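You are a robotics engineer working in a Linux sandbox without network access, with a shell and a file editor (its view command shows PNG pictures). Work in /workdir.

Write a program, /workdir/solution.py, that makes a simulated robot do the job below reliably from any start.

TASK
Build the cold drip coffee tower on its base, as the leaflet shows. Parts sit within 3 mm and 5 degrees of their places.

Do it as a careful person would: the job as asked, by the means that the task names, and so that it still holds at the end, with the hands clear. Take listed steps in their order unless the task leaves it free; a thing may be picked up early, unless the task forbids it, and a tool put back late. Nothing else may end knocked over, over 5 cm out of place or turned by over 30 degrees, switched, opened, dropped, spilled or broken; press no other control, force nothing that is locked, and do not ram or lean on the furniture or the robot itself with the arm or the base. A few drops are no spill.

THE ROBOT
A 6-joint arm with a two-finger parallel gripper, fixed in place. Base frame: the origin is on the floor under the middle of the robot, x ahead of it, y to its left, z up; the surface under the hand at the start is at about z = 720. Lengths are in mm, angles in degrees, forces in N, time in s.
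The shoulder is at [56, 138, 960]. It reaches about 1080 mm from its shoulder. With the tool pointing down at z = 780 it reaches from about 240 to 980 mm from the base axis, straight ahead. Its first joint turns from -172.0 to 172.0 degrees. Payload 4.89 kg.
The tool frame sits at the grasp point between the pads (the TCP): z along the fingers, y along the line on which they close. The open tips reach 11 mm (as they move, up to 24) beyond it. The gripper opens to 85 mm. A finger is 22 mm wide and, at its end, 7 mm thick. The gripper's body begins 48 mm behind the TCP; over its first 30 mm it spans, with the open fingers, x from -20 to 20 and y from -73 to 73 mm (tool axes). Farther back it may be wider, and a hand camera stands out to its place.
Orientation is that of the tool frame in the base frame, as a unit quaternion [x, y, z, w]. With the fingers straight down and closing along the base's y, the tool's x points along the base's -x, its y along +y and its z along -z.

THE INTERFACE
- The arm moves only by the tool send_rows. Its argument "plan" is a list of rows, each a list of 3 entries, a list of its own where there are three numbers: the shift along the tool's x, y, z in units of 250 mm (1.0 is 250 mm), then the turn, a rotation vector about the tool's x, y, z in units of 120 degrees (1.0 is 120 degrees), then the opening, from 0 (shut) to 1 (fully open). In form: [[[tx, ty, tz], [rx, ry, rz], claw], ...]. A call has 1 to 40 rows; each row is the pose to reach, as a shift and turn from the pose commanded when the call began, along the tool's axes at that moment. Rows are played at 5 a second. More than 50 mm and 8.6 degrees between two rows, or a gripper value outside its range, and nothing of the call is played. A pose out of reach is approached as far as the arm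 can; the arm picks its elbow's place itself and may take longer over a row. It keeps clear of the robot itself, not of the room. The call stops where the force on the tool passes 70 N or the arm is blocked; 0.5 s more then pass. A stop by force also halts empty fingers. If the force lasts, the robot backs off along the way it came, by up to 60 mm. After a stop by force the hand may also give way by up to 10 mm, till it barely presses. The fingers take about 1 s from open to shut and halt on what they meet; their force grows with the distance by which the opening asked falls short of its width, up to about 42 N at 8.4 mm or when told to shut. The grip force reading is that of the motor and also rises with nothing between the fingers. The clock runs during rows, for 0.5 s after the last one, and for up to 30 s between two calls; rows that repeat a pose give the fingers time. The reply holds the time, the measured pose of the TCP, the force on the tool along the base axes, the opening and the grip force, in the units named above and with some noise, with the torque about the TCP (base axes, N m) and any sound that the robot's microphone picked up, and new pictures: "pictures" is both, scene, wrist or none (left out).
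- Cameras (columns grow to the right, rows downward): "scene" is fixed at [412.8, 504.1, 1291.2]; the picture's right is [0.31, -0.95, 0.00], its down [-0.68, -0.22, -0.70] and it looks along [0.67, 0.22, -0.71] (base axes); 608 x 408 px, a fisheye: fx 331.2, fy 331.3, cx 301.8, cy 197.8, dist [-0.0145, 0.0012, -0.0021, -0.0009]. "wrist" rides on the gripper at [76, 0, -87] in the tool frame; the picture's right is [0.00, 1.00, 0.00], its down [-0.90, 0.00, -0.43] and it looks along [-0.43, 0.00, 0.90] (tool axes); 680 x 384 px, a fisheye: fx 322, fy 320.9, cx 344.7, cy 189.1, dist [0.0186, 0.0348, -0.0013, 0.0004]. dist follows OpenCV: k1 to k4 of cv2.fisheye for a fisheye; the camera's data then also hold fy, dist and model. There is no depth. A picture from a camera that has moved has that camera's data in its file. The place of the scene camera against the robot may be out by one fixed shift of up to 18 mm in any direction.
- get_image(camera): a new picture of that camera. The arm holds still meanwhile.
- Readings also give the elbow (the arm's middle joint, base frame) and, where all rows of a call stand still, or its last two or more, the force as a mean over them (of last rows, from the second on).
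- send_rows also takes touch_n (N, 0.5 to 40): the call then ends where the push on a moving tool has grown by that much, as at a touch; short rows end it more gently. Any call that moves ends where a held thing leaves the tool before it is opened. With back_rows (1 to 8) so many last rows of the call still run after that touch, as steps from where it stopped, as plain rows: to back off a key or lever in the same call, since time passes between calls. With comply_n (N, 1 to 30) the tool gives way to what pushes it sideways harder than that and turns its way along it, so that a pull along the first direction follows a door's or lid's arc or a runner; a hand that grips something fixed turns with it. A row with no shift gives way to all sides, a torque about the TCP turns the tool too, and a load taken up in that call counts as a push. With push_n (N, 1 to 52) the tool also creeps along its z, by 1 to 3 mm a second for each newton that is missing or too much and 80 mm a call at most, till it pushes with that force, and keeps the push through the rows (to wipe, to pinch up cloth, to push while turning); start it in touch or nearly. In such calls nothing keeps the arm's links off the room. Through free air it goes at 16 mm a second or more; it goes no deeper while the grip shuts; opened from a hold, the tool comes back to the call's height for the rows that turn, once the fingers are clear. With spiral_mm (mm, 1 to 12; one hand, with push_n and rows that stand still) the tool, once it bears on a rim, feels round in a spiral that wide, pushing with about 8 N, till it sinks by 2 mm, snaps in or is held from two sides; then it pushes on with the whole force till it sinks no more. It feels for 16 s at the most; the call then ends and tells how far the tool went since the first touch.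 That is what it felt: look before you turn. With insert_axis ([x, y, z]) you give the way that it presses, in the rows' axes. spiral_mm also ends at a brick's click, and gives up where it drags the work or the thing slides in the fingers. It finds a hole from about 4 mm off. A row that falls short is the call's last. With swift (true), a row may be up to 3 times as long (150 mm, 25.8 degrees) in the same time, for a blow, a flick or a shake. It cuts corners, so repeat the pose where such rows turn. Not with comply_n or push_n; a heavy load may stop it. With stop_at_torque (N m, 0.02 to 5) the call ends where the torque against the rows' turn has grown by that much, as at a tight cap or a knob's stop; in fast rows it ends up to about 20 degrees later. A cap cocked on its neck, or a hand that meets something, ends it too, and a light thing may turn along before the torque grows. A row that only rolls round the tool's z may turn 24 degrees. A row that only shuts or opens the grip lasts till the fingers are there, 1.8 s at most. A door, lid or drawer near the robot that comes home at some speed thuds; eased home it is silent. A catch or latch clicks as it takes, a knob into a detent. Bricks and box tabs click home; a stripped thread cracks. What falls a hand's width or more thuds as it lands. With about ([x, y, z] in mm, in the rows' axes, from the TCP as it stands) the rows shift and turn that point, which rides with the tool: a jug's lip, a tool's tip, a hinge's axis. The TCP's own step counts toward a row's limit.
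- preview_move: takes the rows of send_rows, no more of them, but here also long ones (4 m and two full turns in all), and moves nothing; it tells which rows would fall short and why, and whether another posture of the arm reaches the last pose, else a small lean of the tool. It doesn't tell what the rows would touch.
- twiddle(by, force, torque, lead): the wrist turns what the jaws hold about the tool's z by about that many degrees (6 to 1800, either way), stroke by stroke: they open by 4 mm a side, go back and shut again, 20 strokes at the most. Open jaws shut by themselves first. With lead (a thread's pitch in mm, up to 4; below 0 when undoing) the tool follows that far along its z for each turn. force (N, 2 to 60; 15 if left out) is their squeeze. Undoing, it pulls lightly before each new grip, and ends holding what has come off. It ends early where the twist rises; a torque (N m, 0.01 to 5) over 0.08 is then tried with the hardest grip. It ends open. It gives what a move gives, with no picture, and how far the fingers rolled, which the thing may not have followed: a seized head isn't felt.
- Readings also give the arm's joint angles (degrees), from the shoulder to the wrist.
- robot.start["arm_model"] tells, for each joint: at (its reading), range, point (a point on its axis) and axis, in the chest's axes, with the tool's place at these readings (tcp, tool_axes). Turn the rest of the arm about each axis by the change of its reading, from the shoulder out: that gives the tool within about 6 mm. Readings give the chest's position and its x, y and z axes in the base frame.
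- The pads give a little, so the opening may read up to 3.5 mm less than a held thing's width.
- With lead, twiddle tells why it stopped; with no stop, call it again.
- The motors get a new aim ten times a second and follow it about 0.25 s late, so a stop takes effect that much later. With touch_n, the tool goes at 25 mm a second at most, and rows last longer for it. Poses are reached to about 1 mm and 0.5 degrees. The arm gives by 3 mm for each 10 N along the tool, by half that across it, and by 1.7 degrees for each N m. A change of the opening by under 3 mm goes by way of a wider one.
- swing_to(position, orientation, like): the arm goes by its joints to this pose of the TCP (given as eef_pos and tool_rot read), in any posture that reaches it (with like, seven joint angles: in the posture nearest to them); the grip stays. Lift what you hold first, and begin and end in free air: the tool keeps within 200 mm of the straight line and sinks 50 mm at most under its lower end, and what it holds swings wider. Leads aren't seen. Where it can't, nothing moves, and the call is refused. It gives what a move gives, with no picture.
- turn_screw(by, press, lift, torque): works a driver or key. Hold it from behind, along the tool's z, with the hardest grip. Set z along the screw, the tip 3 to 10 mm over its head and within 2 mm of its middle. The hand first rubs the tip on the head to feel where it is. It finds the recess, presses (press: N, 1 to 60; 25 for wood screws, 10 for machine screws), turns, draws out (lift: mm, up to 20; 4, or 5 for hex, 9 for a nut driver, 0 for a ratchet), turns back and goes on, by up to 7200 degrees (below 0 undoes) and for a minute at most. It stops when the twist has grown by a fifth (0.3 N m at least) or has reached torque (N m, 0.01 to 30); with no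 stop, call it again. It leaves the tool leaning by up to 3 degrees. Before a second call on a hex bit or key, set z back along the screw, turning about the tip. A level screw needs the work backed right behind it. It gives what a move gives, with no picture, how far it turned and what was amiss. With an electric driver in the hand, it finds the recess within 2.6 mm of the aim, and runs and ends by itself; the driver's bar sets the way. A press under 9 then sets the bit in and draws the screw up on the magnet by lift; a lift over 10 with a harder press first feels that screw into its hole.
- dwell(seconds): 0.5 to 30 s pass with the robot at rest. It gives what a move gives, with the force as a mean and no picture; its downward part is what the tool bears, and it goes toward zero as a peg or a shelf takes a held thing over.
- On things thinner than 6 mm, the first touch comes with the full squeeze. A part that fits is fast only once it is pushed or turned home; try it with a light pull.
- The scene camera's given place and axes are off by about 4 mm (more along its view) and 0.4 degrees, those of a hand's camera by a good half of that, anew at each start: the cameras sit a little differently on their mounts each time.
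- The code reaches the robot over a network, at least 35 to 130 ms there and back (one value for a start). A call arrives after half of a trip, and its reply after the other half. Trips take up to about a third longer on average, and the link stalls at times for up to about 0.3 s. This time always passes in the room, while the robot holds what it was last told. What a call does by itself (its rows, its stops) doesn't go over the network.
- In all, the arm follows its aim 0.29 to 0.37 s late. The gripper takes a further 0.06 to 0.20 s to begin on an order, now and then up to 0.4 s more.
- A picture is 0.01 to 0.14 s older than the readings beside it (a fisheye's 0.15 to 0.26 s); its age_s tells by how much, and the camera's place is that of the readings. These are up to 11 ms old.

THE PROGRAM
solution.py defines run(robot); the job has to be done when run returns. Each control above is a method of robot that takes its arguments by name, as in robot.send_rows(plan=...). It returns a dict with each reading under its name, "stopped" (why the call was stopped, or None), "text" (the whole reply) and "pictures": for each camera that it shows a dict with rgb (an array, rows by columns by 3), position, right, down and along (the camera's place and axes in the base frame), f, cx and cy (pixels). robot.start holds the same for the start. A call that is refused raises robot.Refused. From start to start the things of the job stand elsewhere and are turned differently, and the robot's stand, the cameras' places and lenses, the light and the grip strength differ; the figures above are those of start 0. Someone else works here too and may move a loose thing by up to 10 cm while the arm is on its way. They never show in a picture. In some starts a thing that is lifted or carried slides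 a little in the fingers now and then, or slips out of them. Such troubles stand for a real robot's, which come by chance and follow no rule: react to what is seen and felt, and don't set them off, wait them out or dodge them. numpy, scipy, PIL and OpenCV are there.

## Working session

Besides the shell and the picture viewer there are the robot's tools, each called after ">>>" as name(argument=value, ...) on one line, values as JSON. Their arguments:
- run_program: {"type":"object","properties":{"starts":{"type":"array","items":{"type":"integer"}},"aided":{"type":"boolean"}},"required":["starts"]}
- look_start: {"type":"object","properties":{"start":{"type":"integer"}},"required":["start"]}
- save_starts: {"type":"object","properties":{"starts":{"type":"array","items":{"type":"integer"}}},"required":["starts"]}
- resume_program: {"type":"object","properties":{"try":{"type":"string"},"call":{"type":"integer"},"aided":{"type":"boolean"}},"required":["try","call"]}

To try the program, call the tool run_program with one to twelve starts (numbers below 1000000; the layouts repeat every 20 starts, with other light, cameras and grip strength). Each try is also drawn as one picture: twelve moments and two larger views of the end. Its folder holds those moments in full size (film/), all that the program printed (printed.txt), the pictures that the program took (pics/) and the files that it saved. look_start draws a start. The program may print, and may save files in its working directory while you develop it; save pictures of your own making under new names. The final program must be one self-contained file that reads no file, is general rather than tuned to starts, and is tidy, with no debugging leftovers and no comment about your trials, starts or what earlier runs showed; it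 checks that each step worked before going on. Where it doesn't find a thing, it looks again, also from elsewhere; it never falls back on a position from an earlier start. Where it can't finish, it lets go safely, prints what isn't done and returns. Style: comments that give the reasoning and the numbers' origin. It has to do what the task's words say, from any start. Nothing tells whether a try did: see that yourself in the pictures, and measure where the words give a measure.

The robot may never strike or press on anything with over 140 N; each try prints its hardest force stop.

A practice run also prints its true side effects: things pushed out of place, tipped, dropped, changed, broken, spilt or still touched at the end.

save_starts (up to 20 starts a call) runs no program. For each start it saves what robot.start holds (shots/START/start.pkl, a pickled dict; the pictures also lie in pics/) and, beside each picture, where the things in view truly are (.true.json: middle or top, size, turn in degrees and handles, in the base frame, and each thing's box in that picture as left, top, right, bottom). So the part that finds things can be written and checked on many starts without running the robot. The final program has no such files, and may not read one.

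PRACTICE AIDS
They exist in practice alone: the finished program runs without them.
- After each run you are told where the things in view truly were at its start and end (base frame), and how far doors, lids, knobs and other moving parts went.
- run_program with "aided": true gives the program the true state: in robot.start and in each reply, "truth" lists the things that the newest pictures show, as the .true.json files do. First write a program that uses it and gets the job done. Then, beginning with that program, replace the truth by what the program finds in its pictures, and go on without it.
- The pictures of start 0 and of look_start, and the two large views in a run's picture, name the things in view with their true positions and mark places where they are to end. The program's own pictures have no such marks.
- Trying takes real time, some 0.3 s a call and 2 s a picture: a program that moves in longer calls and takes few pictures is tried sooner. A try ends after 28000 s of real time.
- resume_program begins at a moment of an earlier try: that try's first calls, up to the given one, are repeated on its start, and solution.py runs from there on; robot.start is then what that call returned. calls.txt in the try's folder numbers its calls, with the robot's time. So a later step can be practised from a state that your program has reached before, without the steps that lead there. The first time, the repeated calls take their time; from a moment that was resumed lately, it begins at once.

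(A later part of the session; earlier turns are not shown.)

```bash
cd /workdir && cat src/d_arm.py src/z_dev.py
```

```text
# ---------------------------------------------------------------- the arm

# Link lengths from robot.start["arm_model"]: upper arm, forearm, the wrist's offset to the
# left of the arm's plane, the wrist's middle link, and from the last joint to the TCP.
UPPER_ARM, FOREARM, OFFSET, WRIST, HAND = 425, 392, 134, 100, 242
LINK_RADIUS = 48  # the wrist's housings measure about 42; the rest is margin
MAST = (-260, -55)  # from the shoulder: where preview_move finds the robot's body behind the elbow


def hand_spheres(width):
    """The hand as spheres (x, y, z, radius) in the tool frame; the fingers as bare points."""
    tip, pad = tip_reach(width), width / 2
    half = [(x, pad + out, tip - back, 0) for x in (-11, 0, 11)
            for out, back in ((0, 0), (7, 0), (0, 13), (11.5, 13), (11.5, 26), (11.5, 40))]
    half += [(x, pad + 19, tip - 55, 14) for x in (-5, 5)]
    half += [(0, 22, -70, 22), (0, 38 + width / 5, -70, 22)]
    middle = [(0, 0, -70, 22), (0, 0, -112, 46), (0, 0, -155, 48), (45, 0, -110, 28), (78, 0, -102, 32)]
    return np.array(half + [(x, -y, z, r) for x, y, z, r in half] + middle)


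class Arm:
    """Moves the hand, and tells where it has room to."""

    def __init__(self, robot):
        self.robot, self.reply = robot, robot.start
        self.aim = self.tool  # the pose last commanded, from which rows count
        self.opening = self.width
        self.shoulder = np.add(robot.start['chest position'], robot.start['arm_model']['point'][0])

    @property
    def tool(self):
        return reading_pose(self.reply)

    @property
    def width(self):
        return self.reply['width']

    def plane(self, tool):
        """Heading of the arm's plane for this pose of the tool."""
        out = apply(tool, (0, 0, -HAND)) - self.shoulder
        return heading(out) - np.degrees(np.arcsin(OFFSET / max(np.hypot(*out[:2]), OFFSET)))

    def links(self, tool):
        """Points along wrist and forearm in the start's posture; None where that can't reach."""
        wrist, left = apply(tool, (0, 0, -HAND)), turn('z', self.plane(tool))[:, 1]
        back = np.cross(left, tool[:3, 2])
        bend = wrist + WRIST * unit(back)
        span = bend - OFFSET * left - self.shoulder
        length = np.linalg.norm(span)
        # Keep off the stretched and the folded elbow, the wrist's singularity and the roll's stop.
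        if (not 190 < length < UPPER_ARM + FOREARM - 8 or np.linalg.norm(back) < 0.35
                or np.hypot(*(wrist - self.shoulder)[:2]) < 230 or angle_between(back, tool[:3, 0]) > 166):
            return None
        along = (UPPER_ARM ** 2 - FOREARM ** 2 + length ** 2) / (2 * length)
        elbow = along * unit(span) + np.sqrt(UPPER_ARM ** 2 - along ** 2) * np.cross(unit(span), left)
        if np.linalg.norm((elbow + OFFSET * left)[:2] - MAST) < 118:
            return None
        joints = [apply(tool, (0, 0, 45 - HAND)), wrist, bend, self.shoulder + span, self.shoulder + elbow]
        return np.vstack([np.linspace(a, b, n) for a, b, n in zip(joints, joints[1:], (2, 3, 4, 9))])

    def room(self, tools, width, things, table, load=None):
        """The least gap to the things over these poses; load: points (tool frame) of what is held.
        The fingers' height over the table is the caller's care."""
        hand, spheres = hand_spheres(width), []
        if load is not None:
            hand = np.vstack([hand, np.c_[load, np.zeros(len(load))]])
        for tool in tools:
            links = self.links(tool)
            if links is None:
                return -np.inf
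            spheres += [np.c_[apply(tool, hand[:, :3]), hand[:, 3]], np.c_[links, np.full(len(links), LINK_RADIUS)]]
        centres, radii = np.split(np.vstack(spheres), [3], 1)
        gaps = [(centres[:, 2:] - radii - table)[radii > 0]]
        gaps += [thing.distance(centres) - radii[:, 0] for thing in things]
        return min(gap.min() for gap in gaps)

    def stance(self, tool):
        """A pose as distance, bearing and height from the shoulder, heading of the arm's plane,
        and the wrist's three turns from straight down; the last of these is the roll."""
        out, plane = tool[:3, 3] - self.shoulder, self.plane(tool)
        wrist = Rotation.from_matrix(turn('z', -plane) @ tool[:3, :3] @ down(0))
        return np.r_[np.hypot(*out[:2]), heading(out), out[2], plane, wrist.as_euler('YXZ', degrees=True)]

    def path(self, poses, step):
        """Poses along legs that are each eased in and out. The stance changes evenly, so the
        hand goes round the robot's body, and never through the roll's stop."""
        def unfold(stances):
            bearing = np.radians(stances[:, 1])
            places = np.c_[stances[:, 0] * np.cos(bearing), stances[:, 0] * np.sin(bearing), stances[:, 2]]
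            return places + self.shoulder, (Rotation.from_euler('z', stances[:, 3:4], degrees=True)
                                            * Rotation.from_euler('YXZ', stances[:, 4:], degrees=True)
                                            * Rotation.from_matrix(down(0)))

        result, stances = [], [self.stance(p) for p in poses]
        for a, b in zip(stances, stances[1:]):
            places, axes = unfold(np.linspace(a, b, 11))
            tenth = max(np.linalg.norm(np.diff(places, axis=0), axis=1).max() / step,
                        np.degrees((axes[:-1].inv() * axes[1:]).magnitude().max()) / 8.3)  # 8.6 are allowed
            t = np.linspace(0, 1, int(15 * tenth) + 2)[1:]  # easing makes the middle 1.5 times as fast
            places, axes = unfold(a + np.outer(t * t * (3 - 2 * t), b - a))
            result += map(pose, places, axes.as_matrix())
        return result

    def rows(self, poses):
        claw = float(np.clip(self.opening / 85, 0, 1))
        return [[(m[:3, 3] / 250).tolist(), (rotvec(m) / 120).tolist(), claw] for m in inverse(self.aim) @ poses]

    def reaches(self, poses):
        """Whether the robot itself finds the way through these poses within its reach."""
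        way = self.path([self.aim, *poses], 48)
        return 'every row is in reach' in self.robot.preview_move(plan=self.rows(way[::-(len(way) // 40 + 1)][::-1]))['text']

    def send(self, poses, **options):
        self.reply = self.robot.send_rows(plan=self.rows(poses), **options)
        self.aim = self.tool if self.reply['stopped'] else poses[-1]
        return not self.reply['stopped']

    def move(self, *poses, step=48):
        """Go through these poses. False if the call was stopped or the last one isn't reached."""
        rows = self.path([self.aim, *poses], step)
        while rows:
            # A call has 40 rows at most, and its turns must stay clear of half a turn.
            turned = [np.linalg.norm(rotvec(inverse(self.aim) @ p)) > 160 for p in rows[:40]]
            count = turned.index(True) if any(turned) else len(turned)
            if not self.send(rows[:count]):
                return False
            rows = rows[count:]
        for _ in range(3):
            if self.error() < 1.5 or not self.send([self.aim]):
                break
        # Each move lands about 0.4 mm off at random, so a small error is only half believed.
        error, miss = self.error(), inverse(self.aim) @ self.tool
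        self.aim = self.tool if error > 1.5 else self.aim @ pose(miss[:3, 3] / 2, spin(rotvec(miss) / 2))
        return error < 5

    def error(self):
        """How far the tool is from its aim; a degree counts as 2 mm."""
        miss = inverse(self.aim) @ self.tool
        return max(np.linalg.norm(miss[:3, 3]), 2 * np.linalg.norm(rotvec(miss)))

    def feel(self, goal, force=3):
        """Go slowly toward the goal; True if something stopped the tool on the way."""
        start, way = self.aim, inverse(self.aim) @ goal
        length = np.linalg.norm(way[:3, 3])

        def at(share):
            return start @ pose(way[:3, 3] * share, spin(rotvec(way) * share))

        count = min(int(length / 4) + 1, 40)
        if self.send([at((k + 1) / count) for k in range(count)], touch_n=force):
            return False
        # After a touch the commanded pose lies on the line, as far along as the tool got.
        self.aim = at((inverse(start) @ self.tool)[:3, 3] @ way[:3, 3] / length ** 2)
        return True

    def grip(self, opening):
        self.opening = opening
        self.send([self.aim] * 2)

    def picture(self):
        """A picture with the arm at rest: it is older than the readings that go with it."""
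        for _ in range(3):
            before = self.tool
            self.send([self.aim], pictures='wrist')
            if np.linalg.norm(self.tool[:3, 3] - before[:3, 3]) < 1:
                break
        return self.reply


# ---- development only
import pickle, time, traceback
np.set_printoptions(suppress=True, precision=1, linewidth=250)
STATE = {'n': 0, 'calls': 0, 'robot': None, 't': 0, 'truth': []}
def fmt(a):
    if isinstance(a, (float, np.floating)): return f'{a:.2f}'
    return str(a)
def note(*a):
    with open('log.txt', 'a') as f: f.write(f"[{STATE['calls']} v{STATE['n']}] " + ' '.join(map(fmt, a)) + '\n')
def ypr(tool):
    yaw = heading(tool[:3, 1]) - 90
    return np.array([wrap(yaw), rotvec(down(yaw).T @ tool[:3, :3])[1]])
def delta(a, b, frame):
    m = inverse(frame) @ b @ inverse(a) @ frame
    return np.r_[m[:3, 3], rotvec(m)]
def true_of(self, thing, place):
    key = {'base': 'tower base', 'deck': 'holed deck', 'reservoir': 'water reservoir'}.get(thing.shape.name, thing.shape.name)
    c = apply(place, thing.shape.middle())
    T = [t for t in STATE['truth'] if t['name'] == key]
    if not T: return ''
    t = min(T, key=lambda t: np.linalg.norm(c - t['centre']))
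    return f"ERR {c - t['centre']} tilt {t['tilt']}"
def keep(view, thing, place, tag):
    with open('fits.pkl', 'ab') as f: pickle.dump((view.n, thing.shape.name, place, tag), f)
def note_follow(views, thing, place, frame, fits, kept, moved):
    STATE['follow'] = f"k{kept:.2f} m{moved:.2f}" + (f" {delta(place, fits[1], frame)}" if moved > kept + 0.04 else '')
    if moved > kept + 0.04: note('  follow', thing.shape.name, STATE['follow'], 'kept', delta(place, fits[0], frame))
def note_fit(self, views, thing, place, score):
    note(' fit', thing.shape.name, len(views), score, 'moved', place[:3, 3] - thing.pose[:3, 3], rotvec(place @ inverse(thing.pose)), true_of(self, thing, place))
    keep(views[-1], thing, place, 'fit')
def save_view(self, view, reply):
    STATE['n'] += 1; view.n = STATE['n']
    if reply.get('truth') is not None: STATE['truth'] = reply['truth']
    r = dict(reply); p = dict(r['pictures']['wrist']); p['rgb'] = cv2.imencode('.png', p['rgb'])[1]; r['pictures'] = {'wrist': p}
    r['error'] = self.camera.error; r['things'] = [(t.shape.name, t.pose) for t in self.things()]; r['call'] = STATE['calls']
    r['held'] = None if self.held is None else (self.held.shape.name, self.hold)
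    pickle.dump(r, open(f"v{STATE['n']:03d}.pkl", 'wb'))
class Spy:
    def __init__(s, robot): s.r = robot; s.start = robot.start; s.Refused = robot.Refused
    def send_rows(s, **k):
        r = s.r.send_rows(**k); STATE['calls'] += 1
        if r['stopped'] and 'as much as was asked' not in r['stopped']: note('STOP', r['stopped'])
        if 'sound' in r['text'] or 'heard' in r['text'] or 'thud' in r['text'] or 'click' in r['text']: note('SOUND', [l for l in r['text'].split('\n') if 'sound' in l or 'heard' in l or 'thud' in l or 'click' in l])
        with open('moves.pkl', 'ab') as f: pickle.dump((k, {a: b for a, b in r.items() if a not in ('pictures', 'truth')}), f)
        return r
    def preview_move(s, **k):
        r = s.r.preview_move(**k); STATE['calls'] += 1
        if 'every row is in reach' not in r['text']: note('PREVIEW', r['text'][:300].replace('\n', ' | '))
        return r
    def __getattr__(s, n): return getattr(s.r, n)
SHAPES = {v.name: v for v in list(globals().values()) if isinstance(v, Shape)}
RESUME = None
#RESUME
real_fit = Builder.fit
def dev_fit(self, shape, seat):
    k = STATE['step'] = STATE.get('step', -1) + 1
    if RESUME and k < RESUME['step']: return self.built[k + 1]
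    st = dict(step=k, call=STATE['calls'], table=self.table, error=self.camera.error, aim=self.arm.aim, opening=self.arm.opening, start=STATE['start'],
              **{n: [(t.shape.name, t.pose) for t in getattr(self, n)] for n in ('fixtures', 'loose', 'built')})
    pickle.dump(st, open(f'state{k:02d}.pkl', 'wb')); note('STEP', k, shape.name, 't', self.arm.reply['t'])
    return real_fit(self, shape, seat)
Builder.fit = dev_fit
if RESUME:
    def dev_stock(self):
        self.table, self.arm.aim, self.arm.opening = RESUME['table'], RESUME['aim'], RESUME['opening']; self.camera.correct(RESUME['error'])
        for n in ('fixtures', 'loose', 'built'): setattr(self, n, [Thing(SHAPES[a], b) for a, b in RESUME[n]])
        self.base, self.socket, self.rack, self.rails = self.built[0], *self.fixtures[:3]
        STATE['calls'] = RESUME['call']
    Builder.take_stock = dev_stock
real_run = run
def run(robot):
    t0 = time.process_time(); spy = Spy(robot)
    if RESUME:
        st = dict(RESUME['start']); st['pictures'] = {'wrist': dict(st['pictures']['wrist'], rgb=np.zeros((384, 680, 3), np.uint8))}
        real_init = Builder.__init__
        def dev_init(self, r):
            r.start = st; real_init(self, r); self.arm.reply = robot.start
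        Builder.__init__ = dev_init
        STATE['start'] = RESUME['start']
    else:
        st = robot.start
        STATE['start'] = {k: st[k] for k in ('eef_pos', 'tool_rot', 'width', 'chest position', 'arm_model')}
        STATE['start']['pictures'] = {'wrist': {k: v for k, v in st['pictures']['wrist'].items() if k != 'rgb'}}
    try: real_run(spy)
    except Exception:
        note(traceback.format_exc()); print(traceback.format_exc()[-700:])
    note('END cpu', time.process_time() - t0)
```

```bash
cd /workdir && sed -n 1,330p src/e_task.py
```

```text
# ---------------------------------------------------------------- grips and seats

# width: what the pads close on. tip: height of the fingertips on the standing part.
# bite: how far above the fingertips the hold's middle lies.
Grip = namedtuple('Grip', 'width tip bite')
GRIPS = {GLASS: Grip(56.6, 38, 14), CORK: Grip(58.6, 5.5, 5), CHAMBER: Grip(51.6, 48, 14),
         SPREADER: Grip(9.4, 22, 9), RESERVOIR: Grip(62, 46, 14), LID: Grip(18, 14.5, 7),
         VALVE: Grip(14.5, 61.5, 7), PALE_POST: Grip(17, 62, 13), DARK_POST: Grip(17, 72, 14),
         # A deck is wider than the hand opens: one finger goes into its middle hole, where its
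         # corners bear 13.5 from the centre, and the other onto a long side, 52.5 from it.
         DECK: Grip(39, -4, 9)}
YAWS = np.arange(0, 360, 15)
OVER_TABLE = 1.2  # the fingertips' height when they take what lies flat
HOVER = 105  # from this far above a grip, the camera has the part in the middle of its picture


def standing(place):
    return place[2, 2] > np.cos(np.radians(25))


def lying_grip(part, width, along, yaw, pitch, aside=0):
    """The tool with its pads on a lying part's axis, so far along it, and their lowest corner
    just over the table. At a yaw of 0 the camera looks from the part's foot to its top."""
    middle = apply(part.pose, along * UP)
    depth = min(middle[2] - apply(part.pose, part.shape.hull())[:, 2].min() - OVER_TABLE, 12)
    sin, cos = np.sin(np.radians(abs(pitch))), np.cos(np.radians(pitch))
    across = min(depth / (sin + 1e-9), 22) / 2  # 22: a finger's width
    contact = (aside - np.sign(pitch) * (11 - across), 0, tip_reach(width) - (depth - across * sin) / cos)
    return pose(middle, down(heading(part.pose[:3, 2]) + yaw, pitch)) @ pose(np.negative(contact))


def grips(part):
    """Ways to take a part that is to be set upright, best first: each a width, and poses of
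    the tool that hold the part alike."""
    width, tip, bite = GRIPS[part.shape]
    if not standing(part.pose):
        # The fingers lean toward the part's foot, so the hand leans as far to stand it up.
        for yaw, pitch in (180, -45), (0, 45), (180, -35), (0, 35):
            yield width, [lying_grip(part, width, tip + bite, yaw, pitch)]
        return
    for pitch in (0, -8, 8, -16, 16, -26, 26, -38, 38):
        lean = np.radians(abs(pitch))
        height = tip + bite * np.cos(lean) + 11 * np.sin(lean)  # 11: half a finger
        for side in ((33, -33) if part.shape is DECK else (0,)):
            tool = pose((0, side, height), down(0, pitch)) @ pose((0, 0, bite - tip_reach(width)))
            yield width, [part.pose @ pose(rotation=turn('z', yaw)) @ tool
                          for yaw in ((0, 180) if part.shape is DECK else YAWS)]


def flat_grips(part):
    """Ways to take a lying part that stays lying: across it, or else by its two ends."""
    (width, tip, bite), length = GRIPS[part.shape], 2 * part.shape.middle()[2]
    ways = [(width, tip + bite, 0, 0)]
    if part.shape is VALVE:
        ways += [(9.4, 11, 0, 0)] + [(length, length / 2, 90, aside) for aside in (0, 4, -4)]  # 9.4: its needle
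    for pitch, (width, along, yaw, aside), flip in product((0, -20, 20, -35, 35), ways, (0, 180)):
        if not (pitch and aside):
            yield width, [lying_grip(part, width, along, yaw + flip, pitch, aside)]


class Seat:
    """Where a part belongs: at a point of another part, or on the shoulders of four posts.
    entry: how far the part goes down from where it first can touch."""

    def __init__(self, supports, point, entry):
        self.supports, self.point, self.entry = supports, point, entry

    @property
    def pose(self):
        points = np.array([apply(thing.pose, self.point) for thing in self.supports])
        if len(points) == 1:
            return pose(points[0])
        spokes = (points - points.mean(0))[:, :2] @ (1, 1j)
        yaw = np.angle(spokes @ np.conj(np.array(CORNERS) @ (1, 1j)), deg=True)
        return pose(points.mean(0), turn('z', yaw))

    def tools(self, hold):
        """The poses of the tool that put a part, held like this, on the seat."""
        yaws = YAWS if len(self.supports) == 1 else (0, 180)
        return [self.pose @ pose(rotation=turn('z', yaw)) @ inverse(hold) for yaw in yaws]

    def touched(self):
        """The support that the hand may come as near to as the part's grip brings it."""
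        return self.supports if len(self.supports) == 1 else []


class Spot:
    """A place on the open table to lay a part down on."""

    def __init__(self, place):
        self.pose = place

    def tools(self, hold):
        return [self.pose @ inverse(hold)]

    def touched(self):
        return []


# room: the least gap to other things, at the part and at its seat.
Plan = namedtuple('Plan', 'room tool width opening')


class Setback(Exception):
    """A step went wrong in a way that another try may mend."""


class Lost(Setback):
    """A part is not where it was thought to be."""


# ---------------------------------------------------------------- the job

WORKTOP = (120, -220, 1080, 820)  # the part of the table that the arm reaches
LOOSE = (CORK, SPREADER, CHAMBER, RESERVOIR, GLASS, LID, VALVE)
POSTS = (PALE_POST, DARK_POST)
LYING_VALVE = pose((-38, 0, 11.4), turn('y', 93.3))  # it rests on its collar and its knob
# Agreements: the bare table gives up to 0.2, a part in plain sight 0.5 to 0.85.
LIKELY, SURE = 0.3, 0.42


class Builder:
    def __init__(self, robot):
        self.arm, self.camera = Arm(robot), Camera(robot.start)
        self.table = 720.0  # as the task gives it, until the fingers have felt it
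        self.base = self.rack = self.socket = self.rails = None
        self.fixtures, self.loose, self.built = [], [], []
        # The part in the hand, its pose in the tool frame, its width there, and where it came from.
        self.held = self.hold = self.width = self.origin = None

    def things(self, *apart_from):
        return [t for t in self.fixtures + self.loose + self.built if t not in apart_from]

    # ---- moving

    def room(self, tools):
        load = None if self.held is None else apply(self.hold, self.held.shape.hull())
        return self.arm.room(tools, max(self.arm.width, self.arm.opening), self.things(self.held), self.table, load)

    def raised(self, tool, level):
        """The pose lifted to this level, and moved in or out as far as the arm's reach asks."""
        tool = shifted(tool, (level - tool[2, 3]) * UP)
        inward = unit((self.arm.shoulder - tool[:3, 3]) * (1, 1, 0))
        options = (shifted(tool, pull * inward) for pull in sorted(range(-200, 300, 25), key=abs))
        return next((t for t in options if self.arm.links(t) is not None), tool)

    def check_grip(self):
        """Shut fingers close further as soon as the part has left them."""
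        if self.held is not None:
            self.held.pose = self.arm.tool @ self.hold
            if abs(self.arm.width - self.width + 1) > 5:
                self.held = None
                raise Lost('it slipped out of the fingers')

    def go(self, *poses, step=48):
        arrived = self.arm.move(*poses, step=step)
        self.check_grip()
        if not arrived:
            raise Setback(f"the arm did not get there ({self.arm.reply['stopped'] or 'out of reach'})")

    def travel(self, goal):
        """Go to a pose in free air, by the lowest way that keeps clear of everything."""
        def reached(way):  # the arm may stand just outside the reach that its model allows
            return list(dropwhile(lambda t: self.arm.links(t) is None, self.arm.path([start, *way], 40))) or way

        start = self.arm.aim
        wanted = min(20, self.room(reached([start, goal])[:1]) - 1, self.room([goal]) - 1)
        level, tight = max(start[2, 3], goal[2, 3]), []
        for rise in (None, 0, 35, 70, 110, 160, 220, 290):
            way = [goal] if rise is None else [self.raised(start, level + rise), self.raised(goal, level + rise), goal]
            gap = self.room(reached(way))
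            if gap < max(wanted, 0):
                tight.append((gap, way))
            elif self.arm.reaches(way):
                return self.go(*way)
        for gap, way in sorted(tight, key=lambda entry: -entry[0]):
            if gap > min(wanted, 0) and self.arm.reaches(way):
                return self.go(*way)
        raise Setback('the arm has no free way')

    def rise(self, height):
        """Straight up, and gently for the first 25 mm."""
        start = self.arm.aim
        self.go(*[shifted(start, h * UP) for h in (25, height) if h <= height], step=25)

    def look(self):
        reply = self.arm.picture()
        self.check_grip()
        view = View(self.camera, reply, self.things())
        save_view(self, view, reply)  # DEV
        return view

    def look_from(self, tool):
        """A view from this pose, or from as little above it as the things round it allow."""
        options = (self.raised(tool, tool[2, 3] + rise) for rise in range(0, 300, 20))
        self.travel(next((t for t in options if self.room([t]) > 15), tool))
        return self.look()

    def look_down(self, point, turns):
        """Views with the hand over a point, turned from straight ahead by so many degrees."""
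        ahead = self.arm.plane(pose(point, down(0)))
        return [self.look_from(pose(point, down(ahead + yaw))) for yaw in turns]

    # ---- finding

    def survey(self, turned):
        """Views of the whole worktop from two arcs, 380 mm above it."""
        self.arm.opening, views = 85, []
        for radius, bearing in (400, 0), (400, 36), (400, 68), (690, 57), (690, 36), (690, 15), (690, -6):
            eye = self.arm.shoulder * (1, 1, 0) + turn('z', bearing + turned) @ (radius, 0, self.table + 380)
            axes = down(bearing + turned, 10)
            views.append(self.look_from(pose(eye - axes @ self.camera.mount[:3, 3], axes)))
        return views

    def rests(self, shape):
        """The ways a loose part rests on the table, each with the turns that tell it apart."""
        table = pose(self.table * UP)
        if shape is VALVE:
            return [(table @ LYING_VALVE, np.arange(0, 360, 6))]
        if shape is DECK:
            return [(shifted(table, RAIL_TOP * UP), np.arange(0, 180, 3))]
        turns = {BASE: np.arange(0, 180, 2), FULL_RACK: np.arange(0, 360, 1.5), PUMP: np.arange(0, 360, 10)}
        return [(table, turns.get(shape, (0,)))]

    def candidates(self, chart, shape, apart_from=()):
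        """Places in the chart's window that look like the shape, as (agreement, pose), best first."""
        found = []
        for rest, yaws in self.rests(shape):
            for place in chart.matches(shape, rest, yaws, 8):
                spread = (2, 2, 0, 0, 0, 3 * (len(yaws) > 1))
                place = refine(chart.views, shape, place, spread, pose(place[:3, 3]), apart_from=apart_from)
                found.append((agreement(chart.views, shape, place, apart_from), place))
        return sorted(found, key=lambda entry: -entry[0])

    def taken(self, shape, place, apart_from=()):
        """Whether another known thing stands at this place."""
        column = apply(place, shape.middle()) * (1, 1, 0) + np.outer(self.table + np.arange(3, 40, 6), UP)
        return any(t.distance(column).min() < 3 for t in self.things(self.rails, *apart_from))

    def take_stock(self):
        """Find everything, with more views from elsewhere as long as something is missing."""
        surveys, views = map(self.survey, (0, -12, 12)), []
        for more in surveys:
            views += more
            if self.find_kit(views):
                break
        else:
            raise Setback('the base, the decks and the rack were not all found')
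        self.calibrate(views)
        self.find_kit(views)
        for view in views:
            view.screen(self.things())
        views += self.sort_posts()
        # The valve may hide behind the posts; it lies too low to be in the way, so it can wait.
        while self.find_loose(views) - {VALVE} and (more := next(surveys, None)):
            views += more
        for score, place in self.candidates(Chart(views, around(self.rack, 260), 1.5, 50), PUMP):
            if score > LIKELY and not self.taken(PUMP, place):
                self.fixtures.append(Thing(PUMP, place))
                note('pump', score, apply(inverse(self.rack.pose), place[:3, 3])[:2])  # DEV
        self.measure(self.base, self.look_down(self.base.pose[:3, 3] + 125 * UP, (90, -90)))

    def find_kit(self, views):
        """Enter the base, the decks and the posts, with what holds them and the leaflets behind."""
        chart = Chart(views, WORKTOP, 2, 130)
        found = [entry for shape, count in ((BASE, 1), (FULL_RACK, 1), (DECK, 2))
                 for entry in self.candidates(chart, shape)[:count]]
        note('kit', np.array([score for score, _ in found]) * 100)  # DEV
        if len(found) < 4 or min(score for score, _ in found) < LIKELY:
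            return False
        base, rack, *decks = (place for _, place in found)
        # The decks lie in a row on two rails, and the leaflet leans back 28 degrees behind them.
        middle = (decks[0][:3, 3] + decks[1][:3, 3]) / 2
        row = pose((*middle[:2], self.table), decks[0][:3, :3])
        if row[:3, 1] @ (middle - self.arm.shoulder) < 0:
            row = row @ pose(rotation=turn('z', 180))
        foot = row @ pose((0, 68, 0))
        sheets = foot @ pose(rotation=turn('x', -28))
        change = search(views, LEAFLETS, sheets, {0: (-90, 90, 4), 1: (-30, 30, 2.5), 5: (-8, 8, 1)}, foot)
        note('leaflet', change, agreement(views, LEAFLETS, nudged(sheets, change, foot)))  # DEV
        self.base, self.rack, self.rails = Thing(BASE, base), Thing(RACK, rack), Thing(RAILS, row)
        self.socket = Thing(SOCKET, rack @ pose((*RACK_SOCKET, 0)))
        self.fixtures = [self.socket, self.rack, self.rails, Thing(LEAFLETS, nudged(sheets, change, foot))]
        self.loose = [Thing(DECK, place) for place in decks]
        self.loose += [Thing(DARK_POST, rack @ pose((*slot, RACK_TOP))) for slot in RACK_SLOTS]
        self.built = [self.base]
        return True

    def find_loose(self, views):
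        """Enter the small parts, the clearest first; gives the shapes that were not found."""
        self.loose = [t for t in self.loose if t.shape not in LOOSE]
        chart, missing = Chart(views, WORKTOP, 2, 90), set(LOOSE)
        found = [(score, shape, place) for shape in LOOSE for score, place in self.candidates(chart, shape)]
        for score, shape, place in sorted(found, key=lambda entry: -entry[0]):
            if shape in missing and score > LIKELY and not self.taken(shape, place):
                self.loose.append(Thing(shape, place))
                missing.remove(shape)
                note('found', shape.name, score, place[:2, 3], true_of(self, self.loose[-1], place))  # DEV
        return missing

    def calibrate(self, views):
        """The camera's mount is a few mm out, the fits less than one. Views of a deck from three
        sides and two heights show by how much, once the fingers have felt how high it lies."""
        decks = [t for t in self.loose if t.shape is DECK]
        deck = min(decks, key=lambda t: np.linalg.norm(t.pose[:3, 3] - self.arm.shoulder))
        for yaw, heights in (-120, (150, 70)), (0, (70, 150)), (120, (150, 70)):
            for height in heights:
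                views = views + self.look_down(deck.pose[:3, 3] + height * UP, [yaw])
        tips = [deck.pose @ pose((0, 0, 10 + tip_reach(85)), down(yaw)) for yaw in (90, -90)]
        tool = self.best_of(tips, 85, [deck])[1]
        self.travel(shifted(tool, 35 * UP))
        if not self.arm.feel(shifted(tool, -25 * UP)):
            raise Setback('the deck was not felt where it was seen')
        error = self.arm.tool[2, 3] - tool[2, 3]
        self.rise(50)
        note('table', error)  # DEV
        if abs(error) > 1.5:  # a touch tells the height to about 1 mm
            self.table += error
            for deck in decks:
                deck.pose = shifted(deck.pose, error * UP)
        calibrate(self.camera, views, decks)
        note('calib', self.camera.error)  # DEV

    def sort_posts(self):
        """Tell the four pale posts from the dark ones by their shoulders, which are 12 mm lower."""
        views = self.look_down(self.rack.pose[:3, 3] + 175 * UP, (100, 0, -100))
        self.measure(self.rack, views)
        self.socket.pose = self.rack.pose @ pose((*RACK_SOCKET, 0))
```

```bash
cd /workdir && sed -n 331,630p src/e_task.py
```

```text
        posts = [t for t in self.loose if t.shape in POSTS]
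        for post, slot in zip(posts, RACK_SLOTS):
            post.pose = self.rack.pose @ pose((*slot, RACK_TOP))
        paleness = [agreement(views, PALE_POST, t.pose, [t]) - agreement(views, DARK_POST, t.pose, [t]) for t in posts]
        for k in np.argsort(paleness)[4:]:
            posts[k].shape = PALE_POST
        note('posts', np.sort(paleness) * 100)  # DEV
        return views

    def measure(self, thing, views, place=None, least=SURE):
        """Fit a thing closely; False, and no change, if the pictures don't show it there."""
        place = thing.pose if place is None else place
        leans = thing.shape in (*POSTS, VALVE) and standing(place)
        turns = thing.shape in (BASE, DECK, RACK) or not standing(place)
        grid = {k: (-4, 4, 1) for k in (0, 1)} | {k: (-8, 8, 2) for k in (3, 4) if leans}
        score, fit = follow(views, thing, place, pose(place[:3, 3]), (1, 1, 0, 0.2 * leans, 0.2 * leans, turns),
                            (1.5, 1.5, 0, 3 * leans, 3 * leans, 2 * turns), grid)
        note_fit(self, views, thing, fit, score)  # DEV
        if score >= SURE:
            thing.pose = fit
        return score >= least

    def spot(self, part, views, window, step=1):
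        """Find a part on the table within a window; False if it isn't seen there."""
        for score, place in self.candidates(Chart(views, window, step, 90), part.shape, [part]):
            if score > (SURE if step == 1 else LIKELY) and not self.taken(part.shape, place, [part]):
                note('spot', part.shape.name, score, place[:3, 3], true_of(self, part, place))  # DEV
                part.pose = place
                return True
        return False

    def seek(self, part):
        """Look for a lost part round its last place, and then all over the worktop."""
        self.arm.opening = 85
        self.loose.remove(part)
        try:
            x, y = apply(part.pose, part.shape.middle())[:2]
            if not (self.spot(part, self.look_down((x, y, self.table + 230), (-70, 70)), around(part, 220), 1.5)
                    or any(self.spot(part, self.survey(turned), WORKTOP, 2) for turned in (0, -12))):
                raise Lost('it is nowhere to be seen')
        finally:
            self.loose.append(part)

    # ---- taking

    def best_of(self, tools, width, apart_from=()):
        """Of poses to come down on, the one with most room, as (room, pose). 12 mm are room
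        enough; then the one with the wrist nearest to the middle of its roll is best."""
        tools = sorted(tools, key=lambda t: abs(self.arm.stance(t)[6]))
        best = (-np.inf, tools[0])
        for tool in tools:
            way = [shifted(tool, height * UP) for height in (0, 20, 50, HOVER)]
            gap = self.arm.room(way, width, self.things(*apart_from), self.table)
            if gap > best[0] + 1:
                best = gap, tool
            if gap >= 12:
                break
        return best

    def plan(self, part, seat):
        """The first way to take a part that has 5 mm of room both there and at its seat, or
        else the one that has most."""
        best = Plan(0, None, None, None)
        for (width, tools), spare in product((flat_grips if isinstance(seat, Spot) else grips)(part), (16, 8)):
            opening = min(width + spare, 85)
            gap, tool = self.best_of(tools, opening, [part])
            if gap > best.room + 0.5:
                gap = min(gap, self.best_of(seat.tools(inverse(tool) @ part.pose), width + 7, [part, *seat.touched()])[0])
                if gap > best.room + 0.5:
                    best = Plan(gap, tool, width, opening)
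            if best.room >= 5:
                break
        return best

    def approach(self, part, seat):
        """Bring the open fingers just above the part; gives the plan to grip it by."""
        for _ in range(5):
            plan = self.plan(part, seat)
            if plan.tool is None:
                raise Setback('the hand has no room to take it')
            relative = inverse(part.pose) @ plan.tool
            note('take', part.shape.name, part.pose[:3, 3], 'yaw,pitch', ypr(plan.tool), 'open', plan.opening, 'room', plan.room)  # DEV
            self.arm.opening = 85
            self.travel(shifted(plan.tool, HOVER * UP))
            views = [self.look()]
            pegged = part.shape in (*POSTS, VALVE) and standing(part.pose)
            if not (pegged and self.measure(part, views) or self.spot(part, views, around(part, 125))):
                raise Lost('it is not where it was')
            if np.abs(apply(part.pose @ relative, (0, 0, -60)) - apply(plan.tool, (0, 0, -60))).max() > 5:
                continue
            # Look again from just above it: that is more exact, and it may have been moved.
            top = apply(part.pose, part.shape.hull())[:, 2].max()
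            above = top + 14 - apply(plan.tool, (0, 0, tip_reach(plan.opening)))[2]
            self.arm.opening = plan.opening
            self.go(shifted(part.pose @ relative, above * UP), step=30)
            views.append(self.look())
            if self.measure(part, views[1:], least=LIKELY) and self.measure(part, views):
                self.go(shifted(part.pose @ relative, above * UP))
                return plan._replace(tool=part.pose @ relative)
            self.go(shifted(plan.tool, HOVER * UP))
        raise Lost('it is not seen clearly')

    def take(self, part, seat):
        _, tool, width, opening = self.approach(part, seat)
        if self.arm.feel(tool) and self.arm.tool[2, 3] > tool[2, 3] + 2:
            self.rise(HOVER)
            raise Setback('the fingers met something')
        at = self.arm.tool
        self.arm.grip(0)
        note('grip', self.arm.width, self.arm.reply['grip_force'], 'miss', (inverse(at) @ tool)[:3, 3], 'F', self.arm.reply['contact_force'])  # DEV
        if not width - 5 < self.arm.width < width + 2:
            self.arm.grip(opening)
            self.rise(HOVER)
            raise Lost('the fingers did not close on it')
        # The pads centre the part between them, and a deck's hole centres it on the finger too.
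        miss = (inverse(at) @ tool)[:3, 3] * (part.shape is not DECK, 0, 1)
        self.held, self.hold, self.width, self.origin = part, pose(miss) @ inverse(tool) @ part.pose, width, part.pose
        self.rise(HOVER)

    # ---- placing

    def check_hold(self):
        """Look how the part sits in the fingers, where it may have slid; gives the view."""
        view, part = self.look(), self.held
        pads = view.tool @ pose((0, 0, tip_reach(self.width) - GRIPS[part.shape].bite))
        wide = part.shape is DECK
        score, place = follow([view], part, view.tool @ self.hold, pads,
                              (0.5, 0.4 + wide, 0.3, 0.3, 0.5, wide), (1.5, 0.4 + wide, 4, 0.5 + 2 * wide, 4, 2 * wide),
                              {0: (-6, 6, 1), 2: (-3, 14, 1), 4: (-16, 16, 2)})
        note('hold', score, delta(view.tool @ self.hold, place, pads), 'w', self.arm.width, true_of(self, part, place))  # DEV
        keep(view, part, place, 'hold')  # DEV
        if score >= LIKELY:
            self.hold = inverse(view.tool) @ place
        return view

    def viewpoint(self, goal, seat):
        """A pose near the seat from which the camera sees it past the part in the hand."""
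        ahead, aside = unit(-goal[:3, 0] * (1, 1, 0)), goal[:3, 1]
        options = []
        for lift, forward, side in product((45, 90), (0, 35, 70), (0, 70, -70, 115, -115)):
            tool = shifted(goal, (seat.entry + lift) * UP + forward * ahead + side * aside)
            screens = [t for t in self.things(self.held) if not t.shape.clear] + [Thing(self.held.shape, tool @ self.hold)]
            sight = Sight(self.camera, tool, self.arm.width, screens)
            seen = sum(len(sight.edges(t.shape, t.pose, [t])[0]) for t in seat.supports)
            options.append((seen / np.sqrt(np.linalg.norm(sight.eye[:3, 3] - seat.pose[:3, 3])), tool))
        options.sort(key=lambda entry: -entry[0])
        return next((tool for _, tool in options if self.room([tool]) > 15), shifted(goal, HOVER * UP))

    def insert(self, goal, entry, tries):
        """Lower the part to the goal. Where it lands on a rim, lift it and try the likeliest
        spot beside that one: chamfers and play catch about 1.2 mm, the aim is good to 0.8."""
        def caught(offset):
            return np.exp(-(np.linalg.norm(spots - offset, axis=1) / 1.2) ** 4)

        spots = np.array(list(product(np.linspace(-4, 4, 21), np.linspace(-4, 4, 21), [0])))
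        belief = np.exp(-np.linalg.norm(spots, axis=1) / 0.8)
        for _ in range(tries):
            offset = max(spots, key=lambda spot: belief @ caught(spot))
            self.go(shifted(goal, offset + (entry + 5) * UP), step=15)
            for force in (3, 8):  # the harder push overcomes the friction of a fit
                felt = self.arm.feel(shifted(goal, offset - 6 * UP), force)
                self.check_grip()
                miss = self.arm.tool[:3, 3] - goal[:3, 3]
                note('down', force, offset[:2], 'short', miss[2], 'at', miss[:2], 'F', self.arm.reply['contact_force'], felt)  # DEV
                if miss[2] < 1:
                    break
            if felt and miss[2] < min(entry / 2, 4):
                return True
            belief *= 1 - 0.85 * caught(miss * (1, 1, 0))
            self.go(shifted(goal, offset + (entry + 5) * UP), step=15)
        return False

    def release(self):
        """Open just enough, and draw the hand straight up."""
        self.held = None
        self.arm.grip(min(self.width + 7, 85))
        self.rise(HOVER - 15)
        self.arm.grip(85)

    def put(self, seat):
        part = self.held
        for tries in (3, 6, 9):
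            gap, goal = self.best_of(seat.tools(self.hold), self.width + 7, [part, *seat.touched()])
            note('put', gap, ypr(goal))  # DEV
            if gap < 0:
                raise Setback('the hand has no room at its seat')
            turned = inverse(seat.pose) @ goal @ self.hold
            self.travel(self.viewpoint(goal, seat))
            view = self.check_hold()
            if not any([self.measure(support, [view], least=LIKELY) for support in seat.supports]):
                note('UNSEEN SEAT')  # DEV
                pass
            self.travel(shifted(seat.pose @ turned @ inverse(self.hold), (seat.entry + 22) * UP))
            self.check_hold()
            if self.insert(seat.pose @ turned @ inverse(self.hold), seat.entry, tries):
                break
            self.rise(25)
        else:
            raise Setback('it does not go in')
        part.pose = seat.pose @ turned
        self.release()
        if not (self.measure(part, [self.look()], least=LIKELY)
                or any(self.measure(part, self.look_down(self.arm.aim[:3, 3], [yaw]), least=LIKELY) for yaw in (90, -90))):
            note('UNSEEN PART')  # DEV
            pass

    def set_down(self, place):
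        """Leave the part in the hand at a place on the table, or on a pin of the rack."""
        goal = place @ inverse(self.hold)
        self.travel(shifted(goal, 50 * UP))
        self.insert(goal, 14, 9)
        self.held.pose = place
        self.release()

    def open_spots(self, part):
        """Spots before the rails where a lying part leaves the leaning hand plenty of room."""
        points = [apply(self.rails.pose, (x, y, 0)) for x in range(-300, 151, 75) for y in range(-420, -119, 75)]
        lying = shifted(part.pose, -apply(part.pose, part.shape.middle()) * (1, 1, 0))
        for point in sorted(points, key=lambda point: np.linalg.norm(point - part.pose[:3, 3])):
            if min(t.distance(point[None] + 8 * UP)[0] for t in self.things(part)) > 85:
                for yaw in sorted(wrap(YAWS[::3]), key=abs):
                    there = Thing(part.shape, pose(point * (1, 1, 0), turn('z', yaw)) @ lying)
                    if any(self.best_of(tools, width + 16, [part])[0] >= 12 for width, tools in grips(there)):
                        yield Spot(there.pose)

    def lay_aside(self, part):
        """Move a lying part that is hemmed in to where the hand can take it to stand it up."""
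        spot = next((s for s in islice(self.open_spots(part), 20) if self.plan(part, s).tool is not None), None)
        if spot is None:
            raise Setback('the hand has no room to take it')
        self.take(part, spot)
        self.set_down(spot.pose)

    def next_part(self, shape):
        """Of like parts, the one that the growing tower would hem in most goes first."""
        def room(part):
            return max(self.arm.room([tool], 85, [Thing(TOWER, self.base.pose)], -np.inf) for tool in next(grips(part))[1])

        parts = [t for t in self.loose if t.shape is shape]
        if not parts:
            self.loose.append(Thing(shape, self.base.pose))
            self.seek(self.loose[-1])
        return min(parts or self.loose[-1:], key=room)

    def bring(self, part, seat):
        """Take a part to a seat, with new tries after setbacks."""
        lost = False
        for attempt in range(6):
            try:
                if lost:
                    self.seek(part)
                if not standing(part.pose) and self.plan(part, seat).room < 5:
                    self.lay_aside(part)
                self.take(part, seat)
                return self.put(seat)
            except Setback as setback:
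                print(f'{part.shape.name}: {setback}')
                note('SETBACK', part.shape.name, setback)  # DEV
                lost = isinstance(setback, Lost)
                if self.held is not None:
                    self.set_down(self.origin)
        raise Setback(f'the {part.shape.name} could not be fitted')

    def fit(self, shape, seat):
        part = self.next_part(shape)
        if shape is VALVE:
            # It lies flat, and only a hand from straight above fits into the reservoir.
            self.bring(part, Seat([self.socket], (0, 0, 33 - 25), 20))
        self.bring(part, seat)
        self.loose.remove(part)
        self.built.append(part)
        return part

    def build(self):
        self.take_stock()
        base = self.base
        glass = self.fit(GLASS, Seat([base], (0, 0, RECESS_FLOOR), 7))
        self.fit(CORK, Seat([glass], (0, 0, 59.3), 7))
        pale = [self.fit(PALE_POST, Seat([base], (*corner, BASE_TOP), 14)) for corner in CORNERS]
        deck = self.fit(DECK, Seat(pale, (0, 0, 88), 24))
        chamber = self.fit(CHAMBER, Seat([deck], (0, 0, 10 - 14), 14))
        self.fit(SPREADER, Seat([chamber], (0, 0, 49), 27))
        dark = [self.fit(DARK_POST, Seat([post], (0, 0, 98), 14)) for post in pale]
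        deck = self.fit(DECK, Seat(dark, (0, 0, 100), 13))
        reservoir = self.fit(RESERVOIR, Seat([deck], (0, 0, 10 - 13), 13))
        self.fit(VALVE, Seat([reservoir], (0, 0, 17 - 25), 25))
        self.fit(LID, Seat([reservoir], (0, 0, 74 - 5), 5))
        self.rise(60)


def around(part, reach):
    """A window of the worktop round a part."""
    x, y = apply(part.pose, part.shape.middle())[:2]
    return x - reach, y - reach, x + reach, y + reach


def run(robot):
    Builder(robot).build()
```

```bash
cd /workdir && cat dv.py lg.sh resume.py ed.py build.sh
```

```text
# dev helpers
import pickle,glob,time,sys,cv2,numpy as np
from PIL import Image
np.set_printoptions(suppress=True,precision=2,linewidth=200)
L=lambda f:pickle.load(open(f,'rb'))
def overlay(view,items,centre=None,size=160,zoom=3,rgb=None):
    from lib import apply
    im=np.clip(view.image if rgb is None else rgb,0,255).astype(np.uint8)
    pts=[view.project(apply(p,view.edges(s,p,a)[0])) for s,p,a in items]
    if centre is None:
        allp=np.vstack(pts); centre=(allp.min(0)+allp.max(0))/2 if len(allp) else np.array([340,190])
    M=np.array([[zoom,0,size*zoom/2-centre[0]*zoom],[0,zoom,size*zoom/2-centre[1]*zoom]],float)
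    out=cv2.warpAffine(im,M,(int(size*zoom),int(size*zoom)),flags=cv2.INTER_CUBIC)
    for P,col in zip(pts,[(0,255,0),(255,0,255),(0,255,255),(255,0,0)]*5):
        for u in P: cv2.circle(out,tuple(np.round((M[:,:2]@u+M[:,2])*8).astype(int)),7,col,-1,cv2.LINE_AA,3)
    return out
def sheet(ims,cols,out='v/a.png'):
    w=max(i.shape[1] for i in ims);h=max(i.shape[0] for i in ims)
    W=Image.new('RGB',(w*cols,h*((len(ims)+cols-1)//cols)))
    for k,i in enumerate(ims): W.paste(Image.fromarray(i),((k%cols)*w,(k//cols)*h))
    W.save(out)
def label(im,t):
    cv2.putText(im,t,(4,16),0,0.5,(0,0,0),3); cv2.putText(im,t,(4,16),0,0.5,(255,255,255),1); return im
def shapes():
    import lib
    return {v.name:v for v in vars(lib).values() if isinstance(v,lib.Shape)}
def reply(d,n):
    r=L(f'{d}/v{n:03d}.pkl'); p=r['pictures']['wrist']; p['rgb']=cv2.imdecode(p['rgb'],cv2.IMREAD_COLOR); return r
def camera(d):
    import lib
    return lib.Camera(reply(d,1))
def view(d,n,cam,things=True):
    import lib
    r=reply(d,n); S=shapes()
    th=[lib.Thing(S[a],b) for a,b in r['things']] if things else []
    v=lib.View(cam,r,th); v.r=r; v.th=th; v.n=n; return v
def stream(f):
    out=[]
    with open(f,'rb') as h:
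        while True:
            try: out.append(pickle.load(h))
            except EOFError: return out
def own(v,name,place):
    c=[t for t in v.th if t.shape.name==name]
    return [min(c,key=lambda t:np.linalg.norm(t.pose[:3,3]-place[:3,3]))] if c else []
#!/bin/sh
# lg.sh run_dir [pattern]
grep -E "${2:-.}" runs/$1/log.txt | sed -E 's/ +/ /g; s/\[ /[/g; s/ \]/]/g; s/([0-9])\.([] ,])/\1\2/g; s/-0([] ,])/0\1/g; s/ tilt 0$//' | cut -c1-${3:-170}
# resume.py runs/NNN_startS step : builds solution.py that continues from that step; prints the call number
import sys,pickle,base64,os
os.system('./build.sh')
b=open(f'{sys.argv[1]}/state{int(sys.argv[2]):02d}.pkl','rb').read()
s=open('solution.py').read().replace('#RESUME',f"import base64; RESUME = pickle.loads(base64.b64decode({base64.b64encode(b)!r}))")
open('solution.py','w').write(s); print('call',pickle.loads(b)['call'])
class Ed:
    def __init__(s,p): s.p=p; s.s=open(p).read()
    def rep(s,a,b):
        assert s.s.count(a)>=1,a
        s.s=s.s.replace(a,b); return s
    def sub(s,a,b,new):
        i=s.s.index(a); j=s.s.index(b,i); s.s=s.s[:i]+new+s.s[j:]; return s
    def save(s): open(s.p,'w').write(s.s)
#!/bin/sh
# dev: with logging; final: DEV lines stripped
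cd /workdir
cat src/[a-y]_*.py | grep -v '# DEV$' > lib.py
if [ "$1" = final ]; then cp lib.py solution.py; else cat src/[a-z]_*.py > solution.py; fi
python3 -m py_compile solution.py
```

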